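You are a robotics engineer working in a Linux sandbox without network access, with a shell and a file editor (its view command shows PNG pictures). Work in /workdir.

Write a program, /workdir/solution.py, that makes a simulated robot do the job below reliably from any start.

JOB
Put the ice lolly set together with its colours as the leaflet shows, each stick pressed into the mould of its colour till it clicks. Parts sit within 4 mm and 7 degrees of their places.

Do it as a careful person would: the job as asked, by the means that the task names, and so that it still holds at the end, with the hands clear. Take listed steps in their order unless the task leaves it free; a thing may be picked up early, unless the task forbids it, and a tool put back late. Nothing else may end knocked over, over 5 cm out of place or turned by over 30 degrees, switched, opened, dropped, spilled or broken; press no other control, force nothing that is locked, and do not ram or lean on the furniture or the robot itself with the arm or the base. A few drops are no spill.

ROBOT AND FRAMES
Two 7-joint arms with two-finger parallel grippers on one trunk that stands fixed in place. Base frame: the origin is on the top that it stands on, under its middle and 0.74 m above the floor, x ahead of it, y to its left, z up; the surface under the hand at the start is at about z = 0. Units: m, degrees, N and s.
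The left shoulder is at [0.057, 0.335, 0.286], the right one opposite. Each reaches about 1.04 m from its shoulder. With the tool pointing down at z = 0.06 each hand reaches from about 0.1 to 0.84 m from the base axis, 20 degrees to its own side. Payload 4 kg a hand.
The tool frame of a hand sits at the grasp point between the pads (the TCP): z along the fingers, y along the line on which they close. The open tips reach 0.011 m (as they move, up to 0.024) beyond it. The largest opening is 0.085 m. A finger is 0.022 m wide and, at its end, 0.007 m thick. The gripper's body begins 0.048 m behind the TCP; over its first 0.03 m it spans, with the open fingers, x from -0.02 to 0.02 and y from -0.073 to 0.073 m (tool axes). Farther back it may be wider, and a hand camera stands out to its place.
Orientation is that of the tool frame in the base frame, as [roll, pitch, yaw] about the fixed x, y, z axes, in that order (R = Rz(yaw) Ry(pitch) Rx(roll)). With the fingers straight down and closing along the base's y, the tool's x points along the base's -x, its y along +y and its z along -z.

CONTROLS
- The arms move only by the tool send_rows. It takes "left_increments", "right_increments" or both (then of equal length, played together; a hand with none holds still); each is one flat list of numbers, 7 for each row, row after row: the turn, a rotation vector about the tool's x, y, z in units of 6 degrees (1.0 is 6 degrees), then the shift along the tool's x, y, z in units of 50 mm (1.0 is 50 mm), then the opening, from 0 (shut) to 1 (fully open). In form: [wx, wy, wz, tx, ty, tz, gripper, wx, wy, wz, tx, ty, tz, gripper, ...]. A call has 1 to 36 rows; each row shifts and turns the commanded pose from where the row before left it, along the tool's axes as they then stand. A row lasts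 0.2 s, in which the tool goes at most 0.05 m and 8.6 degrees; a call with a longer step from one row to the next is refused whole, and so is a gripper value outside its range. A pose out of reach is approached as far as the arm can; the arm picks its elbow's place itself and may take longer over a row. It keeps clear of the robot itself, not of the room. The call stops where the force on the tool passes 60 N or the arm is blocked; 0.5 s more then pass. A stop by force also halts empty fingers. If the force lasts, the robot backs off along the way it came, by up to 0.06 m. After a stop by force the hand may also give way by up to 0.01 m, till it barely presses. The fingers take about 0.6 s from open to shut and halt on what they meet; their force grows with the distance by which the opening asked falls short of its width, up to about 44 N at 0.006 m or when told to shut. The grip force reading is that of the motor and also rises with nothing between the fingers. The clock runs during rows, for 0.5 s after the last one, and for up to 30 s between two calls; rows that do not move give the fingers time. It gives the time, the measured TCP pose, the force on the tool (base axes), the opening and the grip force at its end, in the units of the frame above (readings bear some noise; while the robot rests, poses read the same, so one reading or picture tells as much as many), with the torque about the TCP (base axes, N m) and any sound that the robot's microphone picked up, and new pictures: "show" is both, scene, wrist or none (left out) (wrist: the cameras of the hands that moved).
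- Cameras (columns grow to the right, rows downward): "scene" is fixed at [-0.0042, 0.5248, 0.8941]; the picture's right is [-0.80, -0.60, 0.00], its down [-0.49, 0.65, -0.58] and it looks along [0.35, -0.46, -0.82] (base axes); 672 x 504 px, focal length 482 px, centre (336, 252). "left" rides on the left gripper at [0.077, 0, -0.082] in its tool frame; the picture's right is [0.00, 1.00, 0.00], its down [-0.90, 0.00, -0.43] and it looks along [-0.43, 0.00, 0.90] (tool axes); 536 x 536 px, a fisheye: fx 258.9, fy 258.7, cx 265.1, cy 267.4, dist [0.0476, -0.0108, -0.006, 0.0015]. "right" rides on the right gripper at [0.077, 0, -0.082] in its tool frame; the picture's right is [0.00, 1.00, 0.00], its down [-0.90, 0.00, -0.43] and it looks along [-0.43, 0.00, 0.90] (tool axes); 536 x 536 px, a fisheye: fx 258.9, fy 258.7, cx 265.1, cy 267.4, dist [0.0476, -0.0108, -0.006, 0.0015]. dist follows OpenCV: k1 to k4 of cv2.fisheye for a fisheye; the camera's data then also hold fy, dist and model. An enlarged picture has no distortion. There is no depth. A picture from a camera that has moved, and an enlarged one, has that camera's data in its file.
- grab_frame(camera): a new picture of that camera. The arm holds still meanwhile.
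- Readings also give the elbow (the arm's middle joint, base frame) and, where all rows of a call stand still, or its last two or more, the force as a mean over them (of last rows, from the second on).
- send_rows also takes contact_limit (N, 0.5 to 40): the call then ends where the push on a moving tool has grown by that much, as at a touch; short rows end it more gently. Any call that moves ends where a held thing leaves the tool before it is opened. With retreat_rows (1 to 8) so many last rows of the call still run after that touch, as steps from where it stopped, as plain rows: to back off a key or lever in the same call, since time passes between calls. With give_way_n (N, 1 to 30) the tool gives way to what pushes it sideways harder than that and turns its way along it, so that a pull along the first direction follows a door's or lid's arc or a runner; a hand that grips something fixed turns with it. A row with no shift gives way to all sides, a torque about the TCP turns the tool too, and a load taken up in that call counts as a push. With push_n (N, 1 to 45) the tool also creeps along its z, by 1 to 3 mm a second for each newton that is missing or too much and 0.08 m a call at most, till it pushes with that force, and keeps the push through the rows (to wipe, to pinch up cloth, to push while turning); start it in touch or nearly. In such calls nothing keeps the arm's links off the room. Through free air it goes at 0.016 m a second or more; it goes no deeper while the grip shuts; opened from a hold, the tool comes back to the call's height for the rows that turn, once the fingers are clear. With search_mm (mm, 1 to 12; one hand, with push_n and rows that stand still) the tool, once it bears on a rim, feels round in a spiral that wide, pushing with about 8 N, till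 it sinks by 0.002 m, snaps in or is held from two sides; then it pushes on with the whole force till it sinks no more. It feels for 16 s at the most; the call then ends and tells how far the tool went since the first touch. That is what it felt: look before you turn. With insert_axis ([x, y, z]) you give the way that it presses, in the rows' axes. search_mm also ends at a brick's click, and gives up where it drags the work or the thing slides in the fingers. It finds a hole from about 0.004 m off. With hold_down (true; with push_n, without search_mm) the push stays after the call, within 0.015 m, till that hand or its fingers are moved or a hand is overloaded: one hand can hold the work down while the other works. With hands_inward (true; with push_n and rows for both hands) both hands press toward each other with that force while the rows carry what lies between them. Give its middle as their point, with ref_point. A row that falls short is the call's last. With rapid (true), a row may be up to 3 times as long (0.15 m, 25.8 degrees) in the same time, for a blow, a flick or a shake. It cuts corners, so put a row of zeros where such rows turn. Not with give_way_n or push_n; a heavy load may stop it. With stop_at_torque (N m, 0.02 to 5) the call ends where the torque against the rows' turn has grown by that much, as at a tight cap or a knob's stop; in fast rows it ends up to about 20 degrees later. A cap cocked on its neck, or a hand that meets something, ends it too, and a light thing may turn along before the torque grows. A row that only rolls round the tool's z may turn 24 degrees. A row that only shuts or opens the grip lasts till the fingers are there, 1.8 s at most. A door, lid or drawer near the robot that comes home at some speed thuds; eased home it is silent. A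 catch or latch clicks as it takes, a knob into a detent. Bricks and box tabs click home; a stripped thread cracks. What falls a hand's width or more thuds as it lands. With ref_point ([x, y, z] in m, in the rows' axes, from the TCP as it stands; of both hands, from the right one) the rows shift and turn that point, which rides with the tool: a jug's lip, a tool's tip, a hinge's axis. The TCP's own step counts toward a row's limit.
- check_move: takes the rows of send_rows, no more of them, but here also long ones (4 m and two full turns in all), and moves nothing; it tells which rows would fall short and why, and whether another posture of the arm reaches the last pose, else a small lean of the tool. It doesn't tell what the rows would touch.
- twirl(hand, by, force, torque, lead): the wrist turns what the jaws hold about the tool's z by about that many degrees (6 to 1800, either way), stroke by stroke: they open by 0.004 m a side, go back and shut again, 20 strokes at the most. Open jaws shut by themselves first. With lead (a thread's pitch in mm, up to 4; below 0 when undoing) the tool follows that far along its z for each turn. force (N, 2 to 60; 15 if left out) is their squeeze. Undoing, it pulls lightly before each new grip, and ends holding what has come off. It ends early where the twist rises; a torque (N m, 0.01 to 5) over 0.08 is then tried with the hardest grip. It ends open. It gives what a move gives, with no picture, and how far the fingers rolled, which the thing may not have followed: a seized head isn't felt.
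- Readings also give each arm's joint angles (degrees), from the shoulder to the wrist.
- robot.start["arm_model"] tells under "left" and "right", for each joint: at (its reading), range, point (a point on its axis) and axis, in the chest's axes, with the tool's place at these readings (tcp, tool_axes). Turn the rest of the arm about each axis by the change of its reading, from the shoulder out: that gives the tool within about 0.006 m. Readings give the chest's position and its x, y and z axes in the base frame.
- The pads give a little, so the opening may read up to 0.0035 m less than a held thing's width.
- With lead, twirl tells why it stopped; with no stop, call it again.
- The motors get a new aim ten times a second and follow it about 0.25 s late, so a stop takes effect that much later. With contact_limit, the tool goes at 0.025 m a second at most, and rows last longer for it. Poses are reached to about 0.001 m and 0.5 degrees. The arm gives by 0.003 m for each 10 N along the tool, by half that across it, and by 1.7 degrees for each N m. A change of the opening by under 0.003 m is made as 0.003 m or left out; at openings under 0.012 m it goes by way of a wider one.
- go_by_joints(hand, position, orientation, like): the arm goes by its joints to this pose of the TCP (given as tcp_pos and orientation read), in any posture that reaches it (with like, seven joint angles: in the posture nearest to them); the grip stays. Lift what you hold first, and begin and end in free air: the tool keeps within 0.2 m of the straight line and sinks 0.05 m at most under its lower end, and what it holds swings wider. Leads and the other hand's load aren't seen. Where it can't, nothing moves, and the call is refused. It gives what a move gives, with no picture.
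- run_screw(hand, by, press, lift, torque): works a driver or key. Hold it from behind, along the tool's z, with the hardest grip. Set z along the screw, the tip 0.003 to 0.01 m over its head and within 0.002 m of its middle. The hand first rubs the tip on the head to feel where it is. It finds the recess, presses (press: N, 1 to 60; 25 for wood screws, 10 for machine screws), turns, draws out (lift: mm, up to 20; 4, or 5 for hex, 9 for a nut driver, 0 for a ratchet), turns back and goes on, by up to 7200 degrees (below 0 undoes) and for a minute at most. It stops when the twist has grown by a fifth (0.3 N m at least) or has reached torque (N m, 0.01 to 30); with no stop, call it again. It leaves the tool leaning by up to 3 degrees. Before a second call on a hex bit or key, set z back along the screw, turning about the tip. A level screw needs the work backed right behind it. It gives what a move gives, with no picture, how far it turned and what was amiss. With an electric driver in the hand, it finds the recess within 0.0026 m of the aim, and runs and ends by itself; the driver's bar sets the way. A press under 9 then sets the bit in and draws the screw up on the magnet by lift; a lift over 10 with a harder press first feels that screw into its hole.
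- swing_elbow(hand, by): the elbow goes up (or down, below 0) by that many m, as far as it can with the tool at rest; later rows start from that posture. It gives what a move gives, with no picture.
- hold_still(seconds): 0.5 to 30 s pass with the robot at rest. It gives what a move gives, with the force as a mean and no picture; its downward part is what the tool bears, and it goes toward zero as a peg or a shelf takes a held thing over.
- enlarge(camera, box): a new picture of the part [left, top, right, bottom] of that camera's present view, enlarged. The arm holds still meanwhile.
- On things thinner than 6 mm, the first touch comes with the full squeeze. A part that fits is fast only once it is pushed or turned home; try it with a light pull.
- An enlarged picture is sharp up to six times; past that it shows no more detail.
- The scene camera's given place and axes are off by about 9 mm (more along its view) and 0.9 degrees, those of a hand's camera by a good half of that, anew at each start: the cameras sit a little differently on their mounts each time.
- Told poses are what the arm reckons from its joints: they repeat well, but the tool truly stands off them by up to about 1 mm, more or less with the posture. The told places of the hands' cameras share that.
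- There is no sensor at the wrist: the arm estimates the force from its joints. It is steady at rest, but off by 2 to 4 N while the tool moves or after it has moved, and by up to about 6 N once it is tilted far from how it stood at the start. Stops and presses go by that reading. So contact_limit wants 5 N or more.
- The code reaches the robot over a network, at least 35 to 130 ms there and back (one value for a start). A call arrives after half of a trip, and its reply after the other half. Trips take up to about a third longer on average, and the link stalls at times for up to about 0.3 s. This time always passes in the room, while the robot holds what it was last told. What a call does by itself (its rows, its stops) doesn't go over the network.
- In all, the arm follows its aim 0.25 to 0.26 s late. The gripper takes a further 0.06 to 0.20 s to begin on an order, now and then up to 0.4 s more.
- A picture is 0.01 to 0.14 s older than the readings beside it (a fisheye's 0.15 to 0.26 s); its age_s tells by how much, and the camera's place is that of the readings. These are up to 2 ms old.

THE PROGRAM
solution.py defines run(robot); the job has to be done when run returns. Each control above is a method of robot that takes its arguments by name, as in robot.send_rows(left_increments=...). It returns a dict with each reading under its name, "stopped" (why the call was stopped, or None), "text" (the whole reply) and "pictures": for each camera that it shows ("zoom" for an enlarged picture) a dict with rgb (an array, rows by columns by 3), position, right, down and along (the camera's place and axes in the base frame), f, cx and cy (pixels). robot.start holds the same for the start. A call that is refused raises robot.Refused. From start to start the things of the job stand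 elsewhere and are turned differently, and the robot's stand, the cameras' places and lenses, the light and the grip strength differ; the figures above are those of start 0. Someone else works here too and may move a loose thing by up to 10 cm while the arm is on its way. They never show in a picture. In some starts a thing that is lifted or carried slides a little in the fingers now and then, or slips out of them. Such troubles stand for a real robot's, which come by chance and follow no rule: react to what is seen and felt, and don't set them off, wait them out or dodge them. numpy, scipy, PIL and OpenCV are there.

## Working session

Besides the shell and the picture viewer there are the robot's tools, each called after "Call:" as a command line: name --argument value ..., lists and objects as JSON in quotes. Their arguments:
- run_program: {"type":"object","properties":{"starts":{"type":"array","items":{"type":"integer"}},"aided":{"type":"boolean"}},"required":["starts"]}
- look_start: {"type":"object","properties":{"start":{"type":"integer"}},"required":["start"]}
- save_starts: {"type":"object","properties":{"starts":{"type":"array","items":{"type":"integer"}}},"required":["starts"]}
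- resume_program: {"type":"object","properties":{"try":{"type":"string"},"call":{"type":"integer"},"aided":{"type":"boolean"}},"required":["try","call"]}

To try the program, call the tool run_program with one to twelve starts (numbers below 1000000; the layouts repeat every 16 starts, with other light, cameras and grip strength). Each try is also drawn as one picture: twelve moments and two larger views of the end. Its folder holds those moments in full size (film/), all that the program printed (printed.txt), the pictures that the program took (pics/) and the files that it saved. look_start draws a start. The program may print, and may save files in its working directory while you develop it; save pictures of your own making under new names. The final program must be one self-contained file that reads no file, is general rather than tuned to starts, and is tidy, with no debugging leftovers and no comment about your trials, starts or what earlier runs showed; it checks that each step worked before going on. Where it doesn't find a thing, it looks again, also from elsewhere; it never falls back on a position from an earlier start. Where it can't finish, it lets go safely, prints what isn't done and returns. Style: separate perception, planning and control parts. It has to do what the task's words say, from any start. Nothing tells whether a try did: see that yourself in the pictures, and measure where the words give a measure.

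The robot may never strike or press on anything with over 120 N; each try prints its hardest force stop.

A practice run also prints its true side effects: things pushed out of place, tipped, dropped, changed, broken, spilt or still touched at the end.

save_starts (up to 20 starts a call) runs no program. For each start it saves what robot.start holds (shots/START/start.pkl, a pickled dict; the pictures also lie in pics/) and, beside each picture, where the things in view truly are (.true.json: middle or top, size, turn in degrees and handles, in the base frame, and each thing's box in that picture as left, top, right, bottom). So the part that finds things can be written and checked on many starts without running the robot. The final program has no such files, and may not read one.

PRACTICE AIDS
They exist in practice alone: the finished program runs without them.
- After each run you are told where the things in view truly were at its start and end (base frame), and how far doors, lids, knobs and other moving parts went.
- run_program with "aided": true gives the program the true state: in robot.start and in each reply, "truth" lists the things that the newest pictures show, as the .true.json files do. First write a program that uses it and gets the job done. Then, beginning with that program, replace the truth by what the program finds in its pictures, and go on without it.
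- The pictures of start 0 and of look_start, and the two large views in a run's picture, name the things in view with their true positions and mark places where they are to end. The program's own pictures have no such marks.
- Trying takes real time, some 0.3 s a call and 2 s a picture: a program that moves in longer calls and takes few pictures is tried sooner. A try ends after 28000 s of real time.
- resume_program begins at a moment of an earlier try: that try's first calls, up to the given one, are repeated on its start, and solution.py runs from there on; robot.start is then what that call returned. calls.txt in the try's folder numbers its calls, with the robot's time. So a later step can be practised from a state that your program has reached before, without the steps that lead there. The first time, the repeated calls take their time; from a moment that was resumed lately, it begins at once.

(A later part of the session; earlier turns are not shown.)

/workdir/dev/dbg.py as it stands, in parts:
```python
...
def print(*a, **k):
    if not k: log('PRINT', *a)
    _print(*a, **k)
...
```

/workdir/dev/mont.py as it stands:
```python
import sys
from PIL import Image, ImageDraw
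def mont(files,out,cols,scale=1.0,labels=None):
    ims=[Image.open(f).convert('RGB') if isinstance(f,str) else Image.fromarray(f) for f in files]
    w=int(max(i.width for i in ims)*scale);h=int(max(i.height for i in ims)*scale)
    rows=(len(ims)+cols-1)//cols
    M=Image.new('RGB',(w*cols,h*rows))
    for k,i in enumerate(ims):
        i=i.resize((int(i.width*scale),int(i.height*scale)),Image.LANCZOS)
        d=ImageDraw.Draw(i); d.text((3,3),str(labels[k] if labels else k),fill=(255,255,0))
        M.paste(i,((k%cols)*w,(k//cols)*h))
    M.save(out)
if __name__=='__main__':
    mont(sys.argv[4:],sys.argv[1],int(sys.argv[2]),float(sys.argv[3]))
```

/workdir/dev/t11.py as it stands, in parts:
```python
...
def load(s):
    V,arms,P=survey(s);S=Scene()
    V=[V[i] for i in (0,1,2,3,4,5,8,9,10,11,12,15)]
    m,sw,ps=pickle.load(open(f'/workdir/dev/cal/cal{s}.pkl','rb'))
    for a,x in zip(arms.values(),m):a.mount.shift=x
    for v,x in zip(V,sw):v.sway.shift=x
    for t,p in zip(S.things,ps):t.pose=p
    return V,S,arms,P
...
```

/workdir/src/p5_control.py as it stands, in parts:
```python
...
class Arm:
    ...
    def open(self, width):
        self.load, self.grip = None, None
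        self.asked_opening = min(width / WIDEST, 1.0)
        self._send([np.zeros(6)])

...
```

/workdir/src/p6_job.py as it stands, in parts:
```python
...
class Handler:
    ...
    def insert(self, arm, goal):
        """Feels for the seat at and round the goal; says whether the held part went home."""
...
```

```bash
cd /workdir; cut -c1-200 /tmp/fake2/log.txt | grep -v "^ \{2,\}[a-z~\"F]" | head -150 | tail -50; cat dev/fake.py | head -150
```

```text
  243  look_at [100. 400.   0.]
  249    best rack v67 q0.49 f0.41 n2779 (310.9 20.2 50.4|0.0 -0.0 90.0) shift [ 0.9  2.2 -0.3  0.   0.   0.2  0. ] 1.4s
  249  look_at [700. 240.   0.]
  256    best rack v69 q0.49 f0.41 n2896 (310.9 20.1 50.4|0.0 -0.0 90.0) shift [ 0.9  2.1 -0.3  0.   0.   0.2  0. ] 1.5s
  256  look_at [ 140. -400.    0.]
  264    best rack v71 q0.49 f0.42 n3059 (310.9 20.1 50.4|0.0 -0.0 90.0) shift [ 0.9  2.1 -0.3  0.   0.   0.2  0. ] 1.7s
  264  look_at [ -40. -300.    0.]
  275    best rack v73 q0.49 f0.42 n3206 (310.9 20.2 50.3|0.0 -0.0 90.0) shift [ 0.9  2.2 -0.4  0.   0.   0.2  0. ] 1.7s
  275  look_at [840.  20.   0.]
  281    best rack v75 q0.49 f0.42 n3206 (310.9 20.2 50.3|0.0 -0.0 90.0) shift [ 0.9  2.2 -0.4  0.   0.   0.2  0. ] 2.0s
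  281  look_at [ 840. -200.    0.]
  284    best rack v77 q0.49 f0.42 n3206 (310.9 20.2 50.3|0.0 -0.0 90.0) shift [ 0.9  2.2 -0.4  0.   0.   0.2  0. ] 2.0s
  284  look_at [ -40. -520.    0.]
  284 PRINT Trying again: there is no clear way for the left arm.
  284 LOCATE rack
  284  look_at [-240. -800.    0.]
  294    best rack none 0.2s
  294  look_at [ 280. -800.    0.]
  298    best rack none 0.3s
  298  look_at [ 800. -800.    0.]
  306    best rack none 0.3s
  306  look_at [ 540. -340.    0.]
  319    best rack v85 q0.21 f0.30 n114 (355.8 -13.1 50.7|-0.0 0.0 90.3) shift [-2.2 -1.1 -0.  -0.  -0.   9.8 -0.2] 0.9s
  319  look_at [355.8 -13.1  54.7]
  322    best rack v87 q0.40 f0.33 n981 (311.0 20.1 50.6|0.0 0.0 90.1) shift [ 1.   2.1 -0.1 -0.   0.   0.3 -0.1] 0.9s
  322  look_at [311.   20.1  54.6]
  326    best rack v89 q0.47 f0.42 n1904 (310.9 20.1 50.3|0.0 0.0 90.0) shift [ 0.9  2.1 -0.4 -0.   0.   0.2  0. ] 1.0s
  326  look_at [-240. -280.    0.]
  332 PRINT Trying again: there is no clear way for the left arm.
  332 LOCATE rack
  332  look_at [-240. -800.    0.]
  332 PRINT Trying again: there is no clear way for the left arm.
  332 LOCATE rack
  332  look_at [-240. -800.    0.]
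  332 PRINT Trying again: there is no clear way for the left arm.
  332 LOCATE rack
  332  look_at [-240. -800.    0.]
  332 PRINT Trying again: there is no clear way for the left arm.
  332 LOCATE rack
  332  look_at [-240. -800.    0.]
  332 PRINT Trying again: there is no clear way for the left arm.
  332 LOCATE rack
  332  look_at [-240. -800.    0.]
  332 PRINT Trying again: there is no clear way for the left arm.
  332 LOCATE rack
  332  look_at [-240. -800.    0.]
  332 PRINT Trying again: there is no clear way for the left arm.
  332 LOCATE rack
  332  look_at [-240. -800.    0.]
  332 PRINT Trying again: there is no clear way for the left arm.
# fake.py LAYOUT [drop=k,k..] [move=k] : runs solution.py (dbg build) on a crude kinematic mock; output in /tmp/fake<LAYOUT>
import sys,os;sys.path.insert(0,'/workdir/dev')
from t16 import *
from scipy.spatial import ConvexHull
RGB=dict(white=(225,222,212),grey=(135,137,138),wood=(190,145,85),red=(200,35,35),orange=(215,105,20),yellow=(215,190,30),green=(60,165,55),blue=(35,95,200),purple=(120,50,170))
@functools.cache
def planes(kind): return [np.unique(ConvexHull(h).equations.round(6),axis=0) for h in kind.hulls]
@functools.cache
def skin(kind):
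    r=np.random.default_rng(0);o=[]
    for h in kind.hulls:
        t=h[ConvexHull(h).simplices];a=length(np.cross(t[:,1]-t[:,0],t[:,2]-t[:,0]));k=r.choice(len(t),int(a.sum()*6e5),p=a/a.sum());o.append((t[k]*r.dirichlet([1,1,1],len(k))[...,None]).sum(1))
    return np.vstack(o)
def inring(p,rg):
    e=np.roll(rg,-1,0)-rg;return (e[:,0]*(p[:,None,1]-rg[:,1])-e[:,1]*(p[:,None,0]-rg[:,0])>=0).all(1)
class Fake:
    class Refused(Exception):pass
    def __init__(s,lay,opt):
        s.S,s.P=world(lay);s.opt=opt;s.R=s.P.arms['left'].readings;st=pickle.load(open(f'/workdir/shots/{lay}/start.pkl','rb'));s.R.update(st);s.t=0;s.rng=np.random.default_rng(opt.get('seed',[0])[0])
        s.cam={h:inverse(tool(st,h))@framed(st['pictures'][h]['position'],st['pictures'][h]['along'],np.array(st['pictures'][h]['down'])) for h in SIDE};s.lens=st['pictures']
        for t in s.S.things:
            if t.pose is None: t.pose=moved(.3,-.5)@t.kind.rests[0]
        s.held={h:None for h in SIDE};s.carries=0;s.free=0;s.start=dict(st,pictures={h:s.shot(h) for h in SIDE});s.seat={t:g for t,g in steps(s.S)}
    def pose(s,h): return tool(s.R,h)
    def shot(s,h,box=None):
        L=s.lens[h];C=s.pose(h)@s.cam[h];out={k:L[k] for k in ('f','fy','cx','cy','dist')}
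        def unfish(u,v):
            x,y=(u-L['cx'])/L['f'],(v-L['cy'])/L['fy'];r=np.hypot(x,y)+1e-9;a=np.linspace(0,1.6,400);th=np.interp(r,a*np.polyval([*L['dist'][::-1],1],a*a),a)
            return np.stack([x/r*np.sin(th),y/r*np.sin(th),np.cos(th)],-1)
        u,v=np.meshgrid(np.arange(536)+.5,np.arange(536)+.5)
        if box is None: rays=unfish(u,v)
        else:
            m=unfish(np.array((box[0]+box[2])/2),np.array((box[1]+box[3])/2));C=C@framed((0,0,0),m,Y_AXIS);f=L['f']*536/(box[2]-box[0]);out=dict(f=f,cx=268,cy=268);rays=unit(np.stack([(u-268)/f,(v-268)/f,u*0+1],-1))
        rays=(rays.reshape(-1,3)@C[:3,:3].T).astype(np.float32);eye=C[:3,3]
        D=np.where(rays[:,2]<-1e-3,-eye[2]/np.minimum(rays[:,2],-1e-3),9.);p=eye+rays*D[:,None];l=apply(inverse(s.S.leaflet.pose),p)
        im=np.where(((l[:,1]<.21)&(l[:,1]>-.9)&(abs(l[:,0])<.8))[:,None],[85.,115,108],[60.,45,35])
        def hull(eq,pose,pts,col,kind=None,k=0):
            c=apply(pose,pts.mean(0))-eye;r=length(pts-pts.mean(0)).max();d=length(c)
            i=np.flatnonzero(rays@c>np.sqrt(d*d-r*r)) if d>r else np.arange(len(rays))
            if not len(i):return
            o=apply(inverse(pose),eye);w=rays[i]@pose[:3,:3].astype(np.float32);den=w@eq[:,:3].T.astype(np.float32)+1e-12;t=-(eq[:,:3]@o+eq[:,3]).astype(np.float32)/den
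            tin=np.where(den<0,t,-9);j=tin.argmax(1);t0=tin[np.arange(len(i)),j];t1=np.where(den>0,t,9).min(1);ok=(t0<t1)&(t0>0)&(t0<D[i]);i,j,t0,t1,w=i[ok],j[ok],t0[ok],t1[ok],w[ok]
            n=eq[j,:3]@pose[:3,:3].T;c=np.array(col)*(.8+.2*n@[.3,.2,.93])[:,None];q=o+w*t0[:,None];keep=np.ones(len(i),bool)
            for rg in kind.rims if kind else ():
                top=np.flatnonzero(abs(q[:,2]-rg[0,2])<1e-4);top=top[inring(q[top],rg)]
                if kind is RACK: keep[top[inring((o+w*t1[:,None])[top],rg)]]=False
                else: c[top]*=.45
            if kind is LEAFLET:
                for patch,name in zip(KEY_PATCHES,COLOURS): c[length(q-patch)<.013]=RGB[name]
            im[i[keep]]=c[keep];D[i[keep]]=t0[keep]
        for t in s.S.things:
            for eq,pts in zip(planes(t.kind),t.kind.hulls): hull(eq,t.pose,pts,RGB[t.colour],t.kind)
        a=s.P.arms[h];B=gripper(a.width).placed(a.pose);B=Boxes(B.poses[:8],B.halves[:8])+s.P.arm_boxes(OTHER[h])
        for pose,half in zip(B.poses,B.halves): hull(np.hstack([np.vstack([np.eye(3),-np.eye(3)]),-np.tile(half,2)[:,None]]),pose,CORNERS*half,(22,22,22))
        return dict(out,rgb=np.clip(im.reshape(536,536,3),0,255).astype(np.uint8),position=C[:3,3],right=C[:3,0],down=C[:3,1],along=C[:3,2])
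    def reply(s,dt,**k): s.t+=dt;return {**{a:b for a,b in s.R.items() if a!='pictures'},'time_s':s.t,'stopped':None,'text':'',**k}
    def grab_frame(s,camera): return s.reply(.1,pictures={camera:s.shot(camera)})
    def enlarge(s,camera,box): return s.reply(.1,pictures={'zoom':s.shot(camera,box)})
    def put(s,h,T,like):
        J,st=s.P.linkages[h].postures(T[None]);s.R[h+'_joint angles']=J[0,np.abs(J[0]-like).max(1).argmin()];s.R[h+'_tcp_pos']=T[:3,3].copy();s.R[h+'_orientation']=Rotation.from_matrix(T[:3,:3]).as_euler('xyz',degrees=True)
        if s.held[h]: s.held[h][0].pose=T@s.held[h][1]
    def knocks(s,h,T):
        for t in s.S.things:
            if all(t is not x[0] for x in s.held.values() if x) and gripper(s.P.arms[h].width).clearance(T,t.boxes()).min()<-.002: print('KNOCK',int(s.t),h,t.name)
    def go_by_joints(s,hand,position,orientation,like):
        j=s.R[hand+'_joint angles'];dt=np.abs(np.subtract(like,j)).max()/20;s.knocks(hand,s.P.linkages[hand].forward(np.linspace(j,like,20))[2][2:-2])
        s.put(hand,tool({'h_tcp_pos':position,'h_orientation':orientation},'h'),like);s.R[hand+'_joint angles']=np.array(like)
        if s.held[hand]:
            s.carries+=1
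            if s.carries in s.opt.get('drop',()): t=s.held[hand][0];s.held[hand]=None;s.R[hand+'_gripper_width']=0.;s.fall(t,.08);print('DROP',t.name,ps(t.pose))
        else:
            s.free+=1
            if s.free in s.opt.get('move',()):
                t=min((t for t in s.S.parts if difference(t.pose,s.seat.get(t,np.eye(4)))[0]>.01),key=lambda t:length(t.core-position));s.fall(t,.1,False);print('MOVE',t.name)
        return s.reply(dt)
    def fall(s,t,far,tumble=True):
        c=t.core
        for k in range(500):
            rest=t.kind.rests[s.rng.integers(min(len(t.kind.rests),4))] if tumble else t.kind.at_rest(t.pose)
            if rest is None: rest=t.kind.rests[0]
            p=moved(*(c[:2]+s.rng.uniform(-1,1,2)*far*(1+k/100)))@turned('z',s.rng.uniform(0,360))@moved(*-apply(rest,t.kind.core)[:2])@rest
            if t.kind.solid.clearance(p[None],s.P.obstacles(t))[0]>.002: t.pose=p;return
    def send_rows(s,contact_limit=None,**k):
        h='left' if 'left_increments' in k else 'right';rows=np.reshape(k[h+'_increments'],(-1,7));out={}
        assert len(rows)<=36 and length(rows[:,3:6]).max()<=1.0001 and length(rows[:,:3]).max()<=1.434,'row too long'
        for r in rows:
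            T=s.pose(h)@twist([*r[3:6]*.05,*np.radians(r[:3]*6)])
            if s.held[h] and not s.held[OTHER[h]]:
                t,rel=s.held[h];p=T@rel;near=[g for x,g in s.seat.items() if x.kind is t.kind and length((g-p)[:2,3])<.0025]
                under=near[0][2,3]-p[2,3] if near else -apply(p,t.kind.points)[:,2].min()
                if under>0 and T[2,3]<s.pose(h)[2,3]-1e-5:
                    s.put(h,moved(z=under)@T,s.R[h+'_joint angles']);out=dict(stopped='touch',text='heard: click' if near and t.kind is STICK and (contact_limit or 0)>20 else '');break
            s.put(h,T,s.R[h+'_joint angles']);w=r[6]*WIDEST;old=s.R[h+'_gripper_width']
            if s.held[h] and w>old:
                t=s.held[h][0];s.held[h]=None
                if not s.held[OTHER[h]] and all(length((g-t.pose)[:3,3])>.004 for g in s.seat.values()):
                    if t.kind.at_rest(t.pose) is None: print('FALLS',t.name);s.fall(t,.02)
                    else: t.pose=t.kind.at_rest(t.pose)
            if not s.held[h] and w<old-.001:
                for t in s.S.parts:
                    q=apply(inverse(T)@t.pose,skin(t.kind));e=finger_reach(old*.6);y=q[(abs(q[:,0])<.011)&(q[:,2]<e)&(q[:,2]>e-.038)&(abs(q[:,1])<old/2),1]
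                    if len(y)>3 and np.ptp(y)>w: s.held[h]=(t,moved(y=-(y.max()+y.min())/2)@inverse(T)@t.pose);w=np.ptp(y);break
            elif s.held[h]: w=old
            s.R[h+'_gripper_width']=w
        s.knocks(h,s.pose(h)[None]);return s.reply(.5+.2*len(rows),**out)
if __name__=='__main__':
    lay=int(sys.argv[1]);opt={a.split('=')[0]:list(map(int,a.split('=')[1].split(','))) for a in sys.argv[2:]}
    F=Fake(lay,opt);d=f'/tmp/fake{lay}';os.system(f'rm -rf {d};mkdir {d}');os.chdir(d);G={}
    exec(compile(open('/workdir/solution.py').read(),'solution.py','exec'),G);t0=time.time();G['run'](F)
    print('lay',lay,'sim %.0f real %.0f'%(F.t,time.time()-t0),'off:',[t.name for t in F.seat if min(length((g-t.pose)[:3,3]) for x,g in F.seat.items() if x.kind is t.kind and x.colour==t.colour)>.004])
```

View /tmp/fake0/v253.jpg

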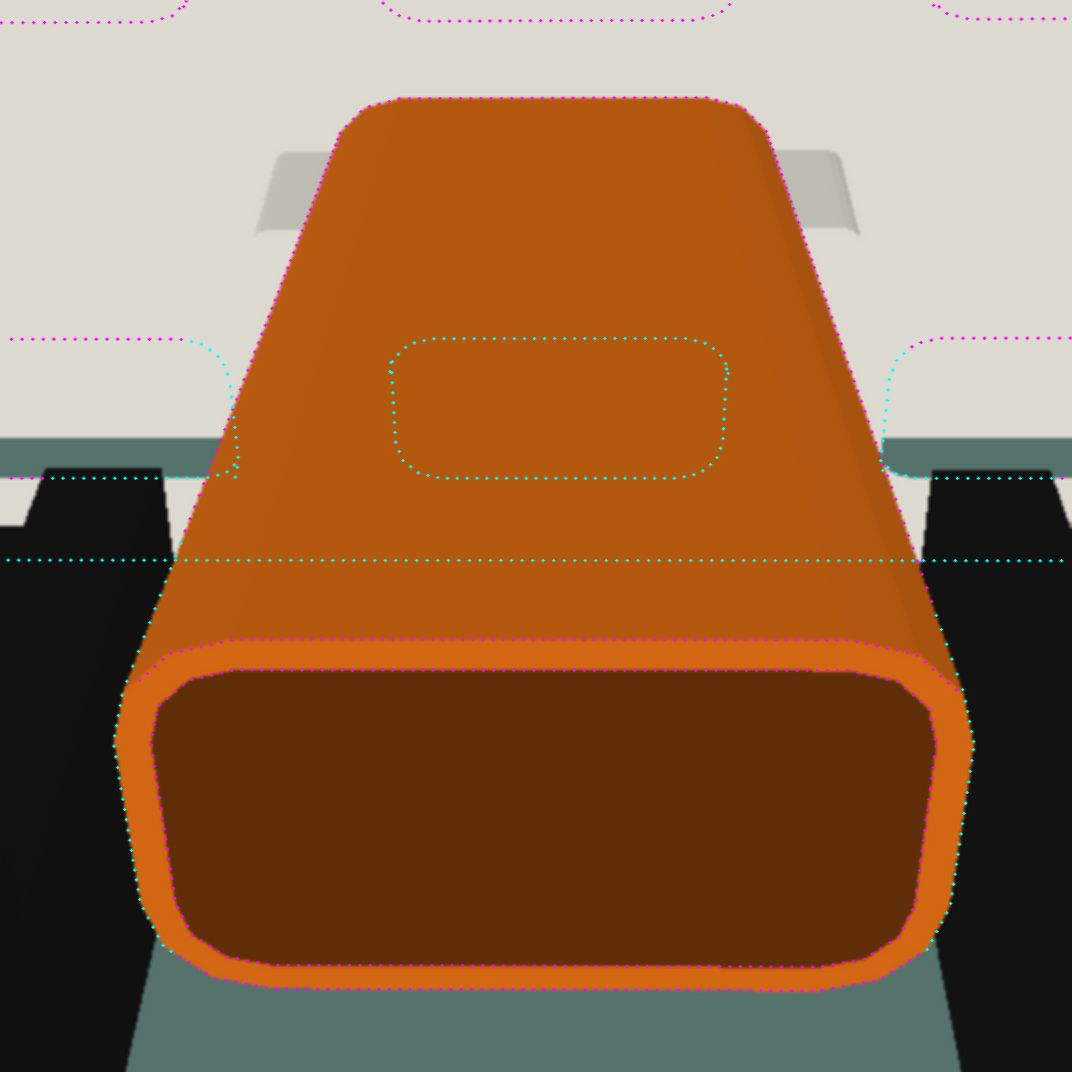

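```bash
cd /workdir; ls runs | tail -8; grep -h "refit rack\|refit base" runs/015_*/log.txt | awk '{print $3,$5}' | sort | uniq -c | awk '{printf "%s:%s x%s, ",$2,$3,$1}'; echo; cat dev/dbg.py | head -90
```

```text
014_start3
015_start0
015_start10
015_start3
016_start0
016_start10
016_start2
016_start3
base:q0.81 x1, base:q0.83 x2, base:q0.84 x2, base:q0.85 x4, base:q0.86 x2, base:q0.87 x1, base:q0.88 x1, base:q0.89 x4, base:q0.90 x6, base:q0.91 x7, base:q0.92 x16, base:q0.93 x9, base:q0.94 x4, rack:q0.39 x1, rack:q0.55 x1, rack:q0.62 x1, rack:q0.77 x5, rack:q0.78 x1, rack:q0.79 x5, rack:q0.80 x1, rack:q0.82 x3, rack:q0.83 x1, rack:q0.84 x4, rack:q0.85 x7, rack:q0.86 x4, rack:q0.87 x2, rack:q0.88 x2, rack:q0.89 x3, rack:q0.90 x5, rack:q0.91 x3, rack:q0.92 x6, rack:q0.93 x5, rack:q0.94 x3, rack:q0.96 x1, 


# ---- development harness ----
import pickle, re, time, traceback
_LOG = open('log.txt', 'w'); _T0 = time.time(); _N = [0]; _STATE = {}
np.set_printoptions(precision=1, suppress=True, linewidth=200)
def log(*a):
    print('%5.0f' % _STATE.get('t', 0), *a, file=_LOG, flush=True)
def _ps(p):
    return '(%.1f %.1f %.1f|%.1f %.1f %.1f)' % (*(p[:3, 3] * 1e3), *Rotation.from_matrix(p[:3, :3]).as_euler('xyz', degrees=True))
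def _draw(view, fits):
    im = np.clip(view.image, 0, 255).astype(np.uint8)
    im = cv2.resize(im, None, fx=2, fy=2, interpolation=cv2.INTER_CUBIC)
    for f in fits:
        p, w, _ = outline(view, f.thing.kind, f.pose, 5)
        if len(p):
            for q, h in zip(view.pixels(p), view.hidden(p, f.others)):
                if view.framing(q): cv2.circle(im, tuple(int(z) for z in ((q + .5) * 2 - .5) * 16), 16, (0, 255, 255) if h else (255, 0, 255), -1, cv2.LINE_AA, 4)
    return im
class _Robot:
    def __init__(s, r): s.r, s.start, s.Refused, s.n = r, r.start, r.Refused, 0
    def __getattr__(s, name):
        def call(**k):
            try: rep = getattr(s.r, name)(**k)
            except s.r.Refused as e:
                log('  REFUSED', name, str(e)[:200]); raise
            s.n += 1; _STATE['t'] = rep.get('time_s', _STATE.get('t', 0))
            h = k.get('hand') or k.get('camera') or ('left' if 'left_increments' in k else 'right')
            opts = {a: b for a, b in k.items() if a in ('contact_limit', 'push_n', 'search_mm')}
            heard = [l for l in rep['text'].split('\n') if 'heard' in l]
            if name not in ('grab_frame', 'enlarge') and (opts and opts.get('contact_limit') != BUMP or heard or rep.get('stopped') or _STATE.get('all')):
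                log('   #%d' % s.n, name[:4], h[0], opts, np.array(rep[h + '_tcp_pos']) * 1e3, 'F', np.array(rep[h + '_contact_force']), 'w%.1f' % (rep[h + '_gripper_width'] * 1e3), re.sub(r'stopped in |\(.* hand\)|;.*|the force on the tool changed by as much as was asked', '', rep.get('stopped') or '')[:90], *heard)
            _STATE['n'] = s.n
            return rep
        return call
def _wrap(cls, name, before=None, after=None):
    old = getattr(cls, name)
    def new(self, *a, **k):
        t = time.process_time()
        if before: before(self, *a, **k)
        r = old(self, *a, **k)
        if after: after(self, r, time.process_time() - t, *a, **k)
        return r
    setattr(cls, name, new)
def _view(self, v, dt, arm, picture=None):
    if isinstance(v, list):
        if len(v) < 2: return
        v = v[1]
    _N[0] += 1; v.no = _N[0]; v.fits = []; _STATE['views'].append(v)
    for w in _STATE['views'][:-3]:
        _flush(w)
    _STATE['views'] = _STATE['views'][-3:]
    pickle.dump(dict(told=v.told, focus=v.focus, centre=v.centre, distortion=v.distortion, mount=v.mount.shift, gains=v.gains, hand=arm.hand, tool=arm.pose, width=arm.width,
                     blockers=(v.blockers.poses, v.blockers.halves), image=cv2.imencode('.png', np.clip(v.image + .5, 0, 255).astype(np.uint8))[1], load=arm.load and arm.load.name,
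                     things={t.name: (t.pose, t.seated) for t in _STATE['scene'].things}, joints={h: a.joints for h, a in self.arms.items()}), _STATE['vf']); _STATE['vf'].flush()
def _flush(v):
    if v.fits: cv2.imwrite('v%03d.jpg' % v.no, _draw(v, v.fits)[..., ::-1], [1, 80])
def _fit(tag):
    def after(self, f, dt, *a, **k):
        if f is None: return log('  ', tag, a[0].name, 'none %.1fs' % dt)
        for v in f.views[-2:]: v.fits.append(f)
        d = difference(f.pose, f.pivot @ f.from_pivot)
        log('  ', tag, f.thing.name, 'v%d' % f.views[-1].no, 'q%.2f f%.2f n%d' % (f.quality, f.firmness, len(f.misses)), _ps(f.pose), 'shift', f.shift * [1e3, 1e3, 1e3, 57.3, 57.3, 57.3, 1], '%.1fs' % dt if dt > .5 else '')
    return after
_STATE['views'] = []; _STATE['vf'] = open('views.pkl', 'wb')
_wrap(Body, 'view', after=_view); _wrap(Body, 'close_views', after=_view)
_wrap(Scene, 'refit', after=_fit('refit')); _wrap(Scene, 'held_fit', after=_fit('held')); _wrap(Scene, 'best_fit', after=_fit('best'))
_old_fitted = Scene.fitted
def _fitted(self, thing, pose, views, spread=RESTING, *a):
    f = _old_fitted(self, thing, pose, views, spread, *a)
    if not a and spread[0] in (SEATED[0], LOOSE[0] / 3): _fit('seated')(self, f, 0)
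    if a and a[0] == (8, 5, 3, 2) and len(f.misses) > 40 and f.shown > .5 and f.quality < .4: _fit('DOUBT')(self, f, 0)
    return f
Scene.fitted = _fitted
def _pinch(th, g):
    return min(range(len(th.kind.pinches)), key=lambda i: abs(th.kind.pinches[i].width - g.width) + length(g.pose[:3, 3] - th.kind.pinches[i].point) / 10)
def _vs(th, v):
    return v and '%s p%d lean%.0f pen%.0f' % (v.hand, _pinch(th, v.grip), angle_between((v.pose @ v.grip.pose)[:3, 2], -UP), v.grip.penalty)
_wrap(Planner, 'transfer', after=lambda s, p, dt, th, *a: th in s.things and log('PLAN #%d' % _STATE['n'], th.name, p and ('%.1f' % p.cost, _vs(th, p.picking), p.handover and _vs(th, p.handover.taking), _vs(th, p.placing)), '%.1fs' % dt))
_wrap(Scout, 'look_at', before=lambda s, p, *a, **k: log(' look_at', p * 1e3))
_wrap(Scout, 'locate', before=lambda s, t, *a, **k: log('LOCATE', t.name))
_wrap(Handler, 'insert', before=lambda s, arm, goal: log('  insert', _ps(arm.load.pose), 'goal', _ps(goal)), after=lambda s, r, dt, arm, goal: log('  inserted', r, (arm.load.pose[:3, 3] - goal[:3, 3]) * 1e3))
_wrap(Scene, 'calibrate', after=lambda s, r, dt, views: log('  calibrated', [m.shift * [1e3, 1e3, 1e3, 57.3, 57.3, 57.3] for m in {v.mount for v in views}]))
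_print = print
def print(*a, **k):
    if not k: log('PRINT', *a)
    _print(*a, **k)
_run = run
_wrap(Scene, '__init__', after=lambda s, *a: _STATE.update(scene=s))
def run(robot):
```

```bash
cd /workdir; cat src/p2_models.py
```

```text
# ======================================================================================
# Models of the parts and of the robot
# ======================================================================================

# Where a part can be pinched: the middle of the pads, the line on which they close, the width
# there, how far the finger tips may pass that middle, how much less it is liked, and by which
# angles the pads may stand askew.
Pinch = namedtuple('Pinch', 'point axis width depths penalty skews', defaults=[(0,)])
X_AXIS, Y_AXIS, Z_AXIS = np.eye(3)


def ring(size_x, size_y, radius, z, x=0.0, y=0.0):
    """The outline of a level rounded rectangle, anticlockwise."""
    angles = np.radians(np.add.outer([0, 90, 180, 270], [0, 30, 60, 90]))
    sides = np.array([[1, 1], [-1, 1], [-1, -1], [1, -1]])
    centres = sides * [size_x / 2 - radius, size_y / 2 - radius] + [x, y]
    flat = centres[:, None] + radius * np.stack([np.cos(angles), np.sin(angles)], axis=-1)
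    return np.column_stack([flat.reshape(-1, 2), np.full(16, z)])


def slab(size_x, size_y, radius, bottom, top, x=0.0, y=0.0):
    return np.vstack([ring(size_x, size_y, radius, z, x, y) for z in (bottom, top)])


def bevelled(size_x, size_y, radius, bottom, top, x=0.0, bevel=.0005):
    """A slab with its upper and lower edges taken off."""
    return np.vstack([slab(size_x, size_y, radius, bottom + bevel, top - bevel, x),
                      slab(size_x - 2 * bevel, size_y - 2 * bevel, radius - bevel, bottom, top, x)])


def bounding(hulls):
    return sum((box(*np.column_stack([hull.min(0), hull.max(0)])) for hull in hulls), Boxes())


def grating(size_x, size_y, top, hole_x, hole_y, radius, pitch_x, pitch_y):
    """The boxes of a plate with two rows of three holes, and the rims of those holes."""
    xs, ys = (-pitch_x, 0, pitch_x), (-pitch_y, pitch_y)

    def bars(size, hole, middles):
        return np.reshape([-size / 2, *np.add.outer(middles, (-hole / 2, hole / 2)).ravel(), size / 2], (-1, 2))

    boxes = ([box(bar, (-size_y / 2, size_y / 2), (0, top)) for bar in bars(size_x, hole_x, xs)]
             + [box((-size_x / 2, size_x / 2), bar, (0, top)) for bar in bars(size_y, hole_y, ys)])
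    return sum(boxes, Boxes()), [ring(hole_x, hole_y, radius, top, x, y) for x in xs for y in ys]


class Kind:
    """The shape of a part: convex hulls, the rims of its openings, and how it can lie."""

    def __init__(self, name, hulls, core, cell, *, boxes=None, rims=(), rim_depth=0.0, creases=(),
                 lips=(), rests=(np.eye(4),), pinches=(), backing=Boxes()):
        self.name, self.hulls, self.rims, self.pinches = name, hulls, rims, pinches
        self.core, self.cell, self.rim_depth, self.creases = np.array(core), cell, rim_depth, creases
        self.lips = lips
        self.solid = boxes or bounding(hulls)
        self.boxes = self.solid + backing
        self.points = np.vstack(hulls)
        self.radius = length(self.points - self.core).max()
        self.rests = [moved(z=-apply(rest, self.points)[:, 2].min()) @ rest for rest in rests]

    def at_rest(self, pose):
        """The way of lying on the table that a pose is close to, or None."""
        for rest in (rest @ twin for rest in self.rests for twin in (np.eye(4), HALF_TURN)):
            lying = turned('z', heading(pose @ inverse(rest))) @ rest
            offset = apply(pose, self.core) - apply(lying, self.core)
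            if angle_between(pose[2, :3], rest[2, :3]) < 7 and abs(offset[2]) < .0045:
                return moved(*offset[:2]) @ lying
        return None


END_X, PEG_Y, FLOOR_Z, END_HEIGHT, RACK_Z = 0.112, 0.03, 0.005, 0.045, 0.0507
MOULD_X, MOULD_Y, MOULD_HEIGHT = 0.066, 0.033, 0.08

BASE_HALF = (box((-.131, .131), (.061, .064), (0, .01)) + box((.128, .131), (-.064, .064), (0, .01))
             + box((END_X - .0116, END_X + .0116), (-.0486, .0486), (0, .015)))
BASE = Kind(
    'base', [slab(.262, .128, .007, 0, .010)]
    + [bevelled(.0232, .0972, .001, FLOOR_Z, .015, x) for x in (-END_X, END_X)], (0, 0, .005), .008,
    boxes=box((-.131, .131), (-.064, .064), (0, FLOOR_Z)) + BASE_HALF + BASE_HALF.placed(HALF_TURN),
    rims=[ring(.0172, .0912, .0003, .015, x) for x in (-END_X, END_X)])

END = Kind(
    'end', [bevelled(.016, .09, .001, 0, END_HEIGHT)]
    + [np.vstack([slab(.008, .008, .004, END_HEIGHT, .053, 0, y),
                  ring(.0055, .0055, .00275, .056, 0, y)]) for y in (-PEG_Y, PEG_Y)],
    (0, 0, .03), .004, rests=[np.eye(4), turned('y', 90), turned('x', 90)],
    creases=[ring(.0155, .0895, .001, END_HEIGHT - .0003)],
    pinches=[Pinch((0, 0, .033), X_AXIS, .016, [.011], 0)]
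    + [Pinch((0, y, .033), X_AXIS, .016, [.011], 1.5) for y in (-.03, .03)]
    + [Pinch((0, y, .0225), Z_AXIS, END_HEIGHT, [.005], 1) for y in (-.011, .011)])

RACK_PLATE, RACK_WINDOWS = grating(.246, .112, .005, .045, .025, .006, MOULD_X, MOULD_Y)
RACK = Kind(
    'rack', [slab(.246, .112, .006, 0, .005), slab(.07, .012, .002, .005, .0265)], (0, 0, .004), .006,
    boxes=RACK_PLATE + box((-.035, .035), (-.006, .006), (0, .027)), rims=RACK_WINDOWS, rim_depth=.005,
    pinches=[Pinch((0, 0, .018), Y_AXIS, .012, [.010], 0)])

MOULD = Kind(
    'mould', [np.vstack([ring(.038, .018, .006, 0), ring(.046, .026, .007, MOULD_HEIGHT)])],
    (0, 0, .06), .004, rims=[ring(.042, .022, .005, MOULD_HEIGHT)], lips=[ring(.044, .024, .006, MOULD_HEIGHT)],
    creases=[ring(.0457, .0257, .007, MOULD_HEIGHT - .0002)],
    boxes=box((-.023, .023), (-.013, .013), (.04, .08)) + box((-.021, .021), (-.011, .011), (0, .04)),
    rests=[np.eye(4), turned('x', 87), turned('y', 87), turned('x', 180)],
    pinches=[Pinch((0, 0, .069), Y_AXIS, .0255, [.008], 0),
             Pinch((0, 0, .069), X_AXIS, .0455, [.008], .5),
             Pinch((0, 0, .018), Y_AXIS, .021, [.008], 1),
             Pinch((0, 0, .018), X_AXIS, .041, [.007], 1)])

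STICK = Kind(
    'stick', [np.vstack([slab(.026, .012, .0037, .004, .0335), ring(.022, .008, .002, .036)]),
              slab(.05, .03, .007, 0, .004), slab(.039, .019, .006, -.005, .001),
              slab(.011, .004, .001, -.056, 0)], (0, 0, .012), .004,
    rests=[turned('x', 106), turned('x', 77), turned('y', 110), turned('y', 71), np.eye(4),
           turned('x', 180)],
    pinches=[Pinch((0, 0, .020), Y_AXIS, .012, [.012], 0),
             Pinch((0, 0, .022), X_AXIS, .026, [.010], 1),
             Pinch((0, 0, -.036), X_AXIS, .011, [.009, .005], 0, (0, -14, 14, -24, 24)),
             Pinch((0, 0, -.048), X_AXIS, .011, [.009, .005], 1, (0, -14, 14, -24, 24)),
             Pinch((0, 0, -.036), Y_AXIS, .004, [.009, .005], 1),
             Pinch((0, 0, -.003), X_AXIS, .05, [.008], 3)]
    + [Pinch((x, 0, -.0005), Z_AXIS, .009, [.007, .003], 4) for x in (-.027, .027)])

BLOCK_BODY, BLOCK_HOLES = grating(.212, .108, .062, .04, .02, .003, .072, .029)
BLOCK = Kind('draining block', [slab(.212, .108, .004, 0, .062)], (0, 0, .05), .008,
             boxes=BLOCK_BODY, rims=BLOCK_HOLES)

# The leaflet's frame: at the middle of its lower edge, x to the reader's right, y away from them.
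# It is a tent card with its back to the wall.
LEAFLET_WIDTH, LEAFLET_LENGTH, LEAFLET_LEAN = 0.42, 0.30, turned('x', -29.5)
LEAFLET_FACE = box((-LEAFLET_WIDTH / 2, LEAFLET_WIDTH / 2), (0, .002), (0, LEAFLET_LENGTH))
LEAFLET = Kind(
    'leaflet', LEAFLET_FACE.placed(LEAFLET_LEAN).corners(), apply(LEAFLET_LEAN, (0, 0, .04)), .016,
    boxes=LEAFLET_FACE.placed(LEAFLET_LEAN),
    backing=box((-.2, .2), (0, .07), (0, LEAFLET_LENGTH)).placed(LEAFLET_LEAN)
    + box((-.2, .2), (.08, .17), (0, .14)) + box((-2, 2), (.21, 1), (0, 2)))
# The middles of the six colour patches in its picture from above: back row first, from the left.
KEY_PATCHES = apply(LEAFLET_LEAN, [(x, 0, up) for up in (.0635, .028) for x in (.066, .1015, .137)])

# The arms' columns and the mast between them.
STAND = (box((.01, .11), (.28, .38), (0, .33)) + box((.01, .11), (-.38, -.28), (0, .33))
         + sum((box((-x, x), (-y, y), (0, .07)) for x, y in ((.05, .026), (.04, .04), (.026, .05))), Boxes())
         + box((-.12, .072), (-.028, .028), (.06, .097))
         + box((-.022, .022), (-.022, .022), (0, 1.2)).placed(moved(0, 0, .09) @ turned('y', -13)))
CAMERA_PLACE = np.array([0.077, 0.0, -0.082])
WIDEST = 0.085


def finger_reach(width):
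    """How far the finger tips stand beyond the TCP at an opening."""
    return math.sqrt(.05715 ** 2 - (width / 2 - .0049) ** 2) - .0329


def gripper(width):
    """The hand with its cameras, in the tool frame."""
    tip, half = finger_reach(width), width / 2
    finger = (box((-.011, .011), (half, half + .007), (tip - .038, tip))
              + box((-.011, .011), (half + .005, half + .013), (tip - .038, tip - .006))
              + box((-.016, .016), (half, half + .033), (tip - .058, tip - .038))
              + box((-.019, .019), (.01, .062 + .14 * width), (-.1, tip - .056)))
    return (finger + finger.placed(HALF_TURN) + box((-.02, .02), (-.042, .042), (-.1, -.048))
            + box((-.043, .043), (-.043, .043), (-.17, -.1))
            + box((.04, .1), (-.016, .016), (-.118, -.08))
            + box((-.056, -.03), (-.02, .02), (-.12, -.083))
            + box((0, .082), (-.046, .046), (-.168, -.14)))


class Thing:
    """A thing in the room. Its pose is None until it is found; its seat is relative to the base."""

    def __init__(self, kind, colour, name=None):
        self.kind, self.colour, self.name = kind, colour, name or f'{colour} {kind.name}'
        self.pose, self.lost = None, True
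        self.seat, self.seated = np.eye(4), False

    @property
    def core(self):
        return apply(self.pose, self.kind.core)

    def boxes(self):
        return Boxes() if self.pose is None else self.kind.boxes.placed(self.pose)


def boxes_of(things):
    return sum((thing.boxes() for thing in things), Boxes())


class Trouble(Exception):
    """A step that did not work out."""


class Misfit(Trouble):
    """A part did not go into its seat as it was held."""


class Missing(Trouble):
    """A search for a thing was in vain."""
```

```bash
cd /workdir; cat dev/lib.py | head -60; cat dev/t16.py | head -40
```

```text
import glob,pickle,json,sys,time
sys.path.insert(0,'/workdir/dev')
from mont import mont
for f in sorted(glob.glob('/workdir/src/p*.py')): exec(compile(open(f).read(),f,'exec'))
def tool(r,h):
    T=moved(*r[h+'_tcp_pos']);T[:3,:3]=Rotation.from_euler('xyz',r[h+'_orientation'],degrees=True).as_matrix();return T
PAL=np.array([[60,110,105],[0,200,200],[0,0,0],[128,128,128],[255,255,255],[190,150,100],[255,0,0],[255,130,0],[255,255,0],[0,220,0],[0,60,255],[170,0,220]],np.uint8)
def draw(view,fits,scale=1,crop=None):
    im=cv2.resize(np.clip(view.image,0,255).astype(np.uint8),None,fx=scale,fy=scale,interpolation=cv2.INTER_CUBIC)
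    for f in fits:
        p,w,_=outline(view,f.thing.kind,f.pose,3)
        if not len(p): continue
        hid=view.hidden(p,f.others)
        for q,h in zip(view.pixels(p),hid):
            if view.framing(q): cv2.circle(im,tuple(int(z) for z in ((q+.5)*scale-.5)*16),10+2*scale,(0,255,255) if h else (255,0,255),-1,cv2.LINE_AA,4)
    return im
KINDS={'base':BASE,'end':END,'rack':RACK,'mould':MOULD,'stick':STICK}
CENTRE={'base':.0075,'end':.028,'rack':.0135,'mould':.04,'stick':-.010}
def true_pose(t):
    k=t['name'].split()[-1]
    return moved(*t['centre'])@turned('z',t['yaw'])@turned('x',t['tilt'])@moved(z=-CENTRE[k])
def truths(s):
    out={}
    for c in ('scene','left','right'):
        for t in json.load(open(f'/workdir/shots/{s%16}/pics/000_{c}.true.json'))['things']: out[(t['name'],tuple(t['centre']))]=t
    return list(out.values())
def survey(s):
    S=pickle.load(open(glob.glob(f'/workdir/runs/0[01][09]_start{s}/survey.pkl')[0],'rb'))
    start=pickle.load(open(f'/workdir/shots/{s}/start.pkl','rb'))
    R=dict(start);arms={h:Arm(None,h,R) for h in ('left','right')};P=Planner(start,arms,[]);V=[]
    for d in S:
        R.update(d['R']);h=d['hand']
        v=View(d['pic'],arms[h].mount,STAND+gripper(arms[h].width).placed(arms[h].pose)+P.arm_boxes(OTHER[h]));v.tag=d['tag'];v.hand=h;v.pic=d['pic'];V.append(v)
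    return V,arms,P
def true_things(s):
    out=[]
    for t in truths(s):
        w=t['name'].split();k=KINDS[w[-1]];th=Thing(k,{'base':'white','rack':'white','end':'grey'}.get(w[-1],w[0]));th.pose=true_pose(t);th.truth=t;out.append(th)
    return out
def err(a,b,kind):
    c=moved(z=CENTRE[kind.name])
    return min((difference(a@c,b@r@c) for r in (np.eye(4),HALF_TURN)),key=lambda d:d[1])

def load_views(run):
    out=[None];f=open(f'/workdir/runs/{run}/views.pkl','rb');mounts={}
    while True:
        try:d=pickle.load(f)
        except EOFError:break
        v=View.__new__(View);v.told,v.focus,v.centre,v.distortion=d['told'],d['focus'],d['centre'],d['distortion']
        v.mount=mounts.setdefault(d['hand'],Slack(.006,.6));v.mount.shift=d['mount'];v.sway=Slack(.001,.15);v.blockers=Boxes(*d['blockers'])
        v.image=cv2.imdecode(d['image'],1).astype(np.float32);v.gains=d.get('gains',None)
        if v.gains is None:v.gains=balance(v.image)
        v.labels=labelled(v.image*v.gains);v.grain=math.sqrt(max(v.focus[0]/FISHEYE_FOCUS,1.0));v.d=d;v.enlarged_for=None;v.no=len(out);v.hand=d['hand'];v.tool=d['tool'];out.append(v)
    return out
def scene_at(v):
    sc=Scene()
    for t in sc.things:t.pose,t.seated=v.d['things'][t.name];t.lost=t.pose is None
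    sc.named={t.name:t for t in sc.things}
    return sc
def ps(p): return '(%.1f %.1f %.1f|%.1f %.1f %.1f)' % (*(p[:3, 3] * 1e3), *Rotation.from_matrix(p[:3, :3]).as_euler('xyz', degrees=True))
import sys;sys.path.insert(0,'/workdir/dev')
from t11 import *
def world(s):
    start=pickle.load(open(f'/workdir/shots/{s}/start.pkl','rb'));S=Scene()
    for t,p in zip(S.things,pickle.load(open(f'/workdir/dev/cal/cal{s}.pkl','rb'))[2]):t.pose=p
    T=true_things(s);used=[]
    for t in S.parts:
        c=[x for x in T if x.kind is t.kind and x.colour==t.colour and x not in used]
        if c: t.pose=c[0].pose;used.append(c[0])
        elif t.pose is None: print('missing',t.name)
    R=dict(start);arms={h:Arm(None,h,R) for h in ('left','right')};P=Planner(start,arms,S.things);P.choose_parking(60)
    for h in arms: R[h+'_joint angles']=P.parking[h].joints
    return S,P
def steps(S):
    b=S.base.pose
    if not -135<wrapped(heading(b)-heading(S.leaflet.pose))<45: b=b@HALF_TURN
    o=[(e,b@moved(x,0,.005)) for e,x in zip(S.ends,(-.112,.112))]+[(S.rack,b@moved(z=.05))]
    for D,z in ((S.moulds,.005),(S.sticks,.085)):
        for i in (1,0,2,4,3,5): o.append((D[COLOURS[i]],b@moved((i%3-1)*.066,.033*(1-2*(i//3)),z)))
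    return o
def pinch(th,g):
    return min(range(len(th.kind.pinches)),key=lambda i:abs(th.kind.pinches[i].width-g.width)+length(g.pose[:3,3]-th.kind.pinches[i].point)/10)
def lean(v): return angle_between((v.pose@v.grip.pose)[:3,2],-UP)
if __name__=='__main__':
  for s in map(int,sys.argv[1:]):
    S,P=world(s);o=[];t0=time.time()
    for th,g in steps(S):
        if th.pose is None: th.pose=g;continue
        p=P.transfer(th,[g,g@HALF_TURN]);n=th.name[0]+th.kind.name[0]
        if p is None: o.append(n+' NONE %s'%sorted((round(v.cost,1),h,pinch(th,v.grip),round(lean(v))) for h in P.arms for v in P.visits(h,th,th.pose,grips_of(th.kind),False) if v)[:2])
        elif p.cost>5.5: o.append('%s %.0f %s%d/%.0f%s%s>%d/%.0f'%(n,p.cost,p.picking.hand[0],pinch(th,p.picking.grip),lean(p.picking),'S' if p.picking.grip.penalty>=3 else '','H' if p.handover else '',pinch(th,p.placing.grip),lean(p.placing)))
        th.pose=g
    print(s,round(time.time()-t0),' | '.join(o),flush=True)
```

```bash
cd /workdir; cat > /tmp/t30.py <<'E'
import sys;sys.path.insert(0,'/workdir/dev')
from t16 import *
f=open('/tmp/fake2/views.pkl','rb');D=[]
while True:
    try:D.append(pickle.load(f))
    except EOFError:break
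for n in (77,79,len(D)-1,len(D)):
    d=D[n-1];print(n,d['hand'],ps(d['tool']),{h:np.round(j) for h,j in d['joints'].items()},d['load'])
E
python /tmp/t30.py; cat src/p4a_kin.py
```

```text
77 left (666.0 -76.5 221.1|151.8 -5.2 46.3) {'left': array([ 34.,  43.,  -0.,  67.,  -0.,  42., -79.]), 'right': array([-60.,  -2.,  -0.,  91.,   0.,  91.,  -0.])} None
79 right (-215.6 -833.5 218.0|180.0 0.0 -90.0) {'left': array([-60.,  -2.,   0.,  91.,   0.,  91.,  -0.]), 'right': array([-119.,   40.,   -0.,   65.,    0.,   75.,   29.])} red mould
89 left (275.5 31.9 218.0|180.0 0.0 180.0) {'left': array([ 54.,  14.,   0., 108.,   0.,  58., 126.]), 'right': array([-60.,  -2.,  -0.,  91.,   0.,  91.,  -0.])} None
90 left (-113.8 -260.8 218.0|-180.0 0.0 -135.0) {'left': array([ 96.,  48., -25.,  52.,  19.,  83.,  19.]), 'right': array([-60.,  -2.,  -0.,  91.,   0.,  91.,  -0.])} None


# ======================================================================================
# Planning
# ======================================================================================


def spins(axis, radians):
    """Rotation matrices about one axis, for an array of angles."""
    i, j = {'y': (2, 0), 'z': (0, 1)}[axis]
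    result = np.zeros(np.shape(radians) + (3, 3)) + np.eye(3)
    result[..., i, i] = result[..., j, j] = np.cos(radians)
    result[..., j, i] = np.sin(radians)
    result[..., i, j] = -np.sin(radians)
    return result


def ball_angles(rot, kept_small):
    """The z-y-z angles of rotations; of the two answers, that with one outer angle under 90."""
    angles = np.degrees(np.stack([np.arctan2(rot[..., 1, 2], rot[..., 0, 2]),
                                  np.arccos(np.clip(rot[..., 2, 2], -1, 1)),
                                  np.arctan2(rot[..., 2, 1], -rot[..., 2, 0])], axis=-1))
    other = wrapped(angles * [1, -1, 1] + [180, 0, 180])
    return np.where(np.abs(angles[..., kept_small, None]) > 90, other, angles)


class Linkage:
    """An arm as a ball shoulder, a hinged elbow and a ball wrist."""

    UPPER_ARM, FOREARM, HAND = 0.4208, 0.3143, 0.3095
    SENSES = {'left': (-1, 1, 1, 1, 1, 1, 1), 'right': (1, 1, -1, 1, -1, 1, -1)}
    SWIVELS = np.array([0.0, -20, 20, -40, 40, -60, 60])

    def __init__(self, start, hand):
        model = start['arm_model'][hand]
        self.shoulder = np.add(start['chest position'], model['point'][0][:2] + model['point'][1][2:])
        self.limits = np.array(model['range'])
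        self.senses = np.array(self.SENSES[hand])

    def forward(self, joints):
        """The elbows, wrists and tool poses of postures."""
        frames, rot = [], np.eye(3)
        for axis, angle in zip('zyzyzyz', np.radians(joints * self.senses).T):
            rot = rot @ spins(axis, angle)
            frames.append(rot)
        elbows = self.shoulder + self.UPPER_ARM * frames[2][..., 2]
        wrists = elbows + self.FOREARM * frames[4][..., 2]
        tools = np.tile(np.eye(4), (len(joints), 1, 1))
        tools[:, :3, :3] = rot @ HALF_TURN[:3, :3]
        tools[:, :3, 3] = wrists + self.HAND * rot[..., 2]
        return elbows, wrists, tools

    def postures(self, tools):
        """For each tool pose and swivel of the elbow: the joint angles, and their strain."""
        way = (tools[:, :3, 3] - self.HAND * tools[:, :3, 2] - self.shoulder)[:, None]
        span, along = length(way), unit(way)
        cos = (self.UPPER_ARM ** 2 + span ** 2 - self.FOREARM ** 2) / (2 * self.UPPER_ARM * span)
        lift = np.arccos(np.clip(cos, -1, 0.9999))[..., None]
        side = unit(np.cross(UP, along))
        swivel = np.radians(self.SWIVELS)[:, None]
        outward = np.cross(along, side) * np.cos(swivel) + side * np.sin(swivel)
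        upper = along * np.cos(lift) + outward * np.sin(lift)
        fore = unit(way - self.UPPER_ARM * upper)
        hinge = unit(np.cross(outward, along))
        at_shoulder = np.stack([np.cross(hinge, upper), hinge, upper], axis=-1)
        from_forearm = np.stack([np.cross(hinge, fore), hinge, fore], axis=-2)
        at_wrist = from_forearm @ (tools[:, None] @ HALF_TURN)[..., :3, :3]
        joints = self.senses * np.concatenate(
            [ball_angles(at_shoulder, 2), angle_between(upper, fore)[..., None],
             ball_angles(at_wrist, 0)], axis=-1)
        room = np.minimum(joints - self.limits[:, 0], self.limits[:, 1] - joints)
        room -= [10, 5, 10, 0, 10, 3, 10]
        room[..., 3] = np.minimum(room[..., 3], joints[..., 3] - 20)
        strain = (self.SWIVELS / 50) ** 2 + np.exp(-np.maximum(room, 0) / 10).sum(-1) * 2
        return joints, np.where(room.min(-1) > 2, strain, np.inf)
```

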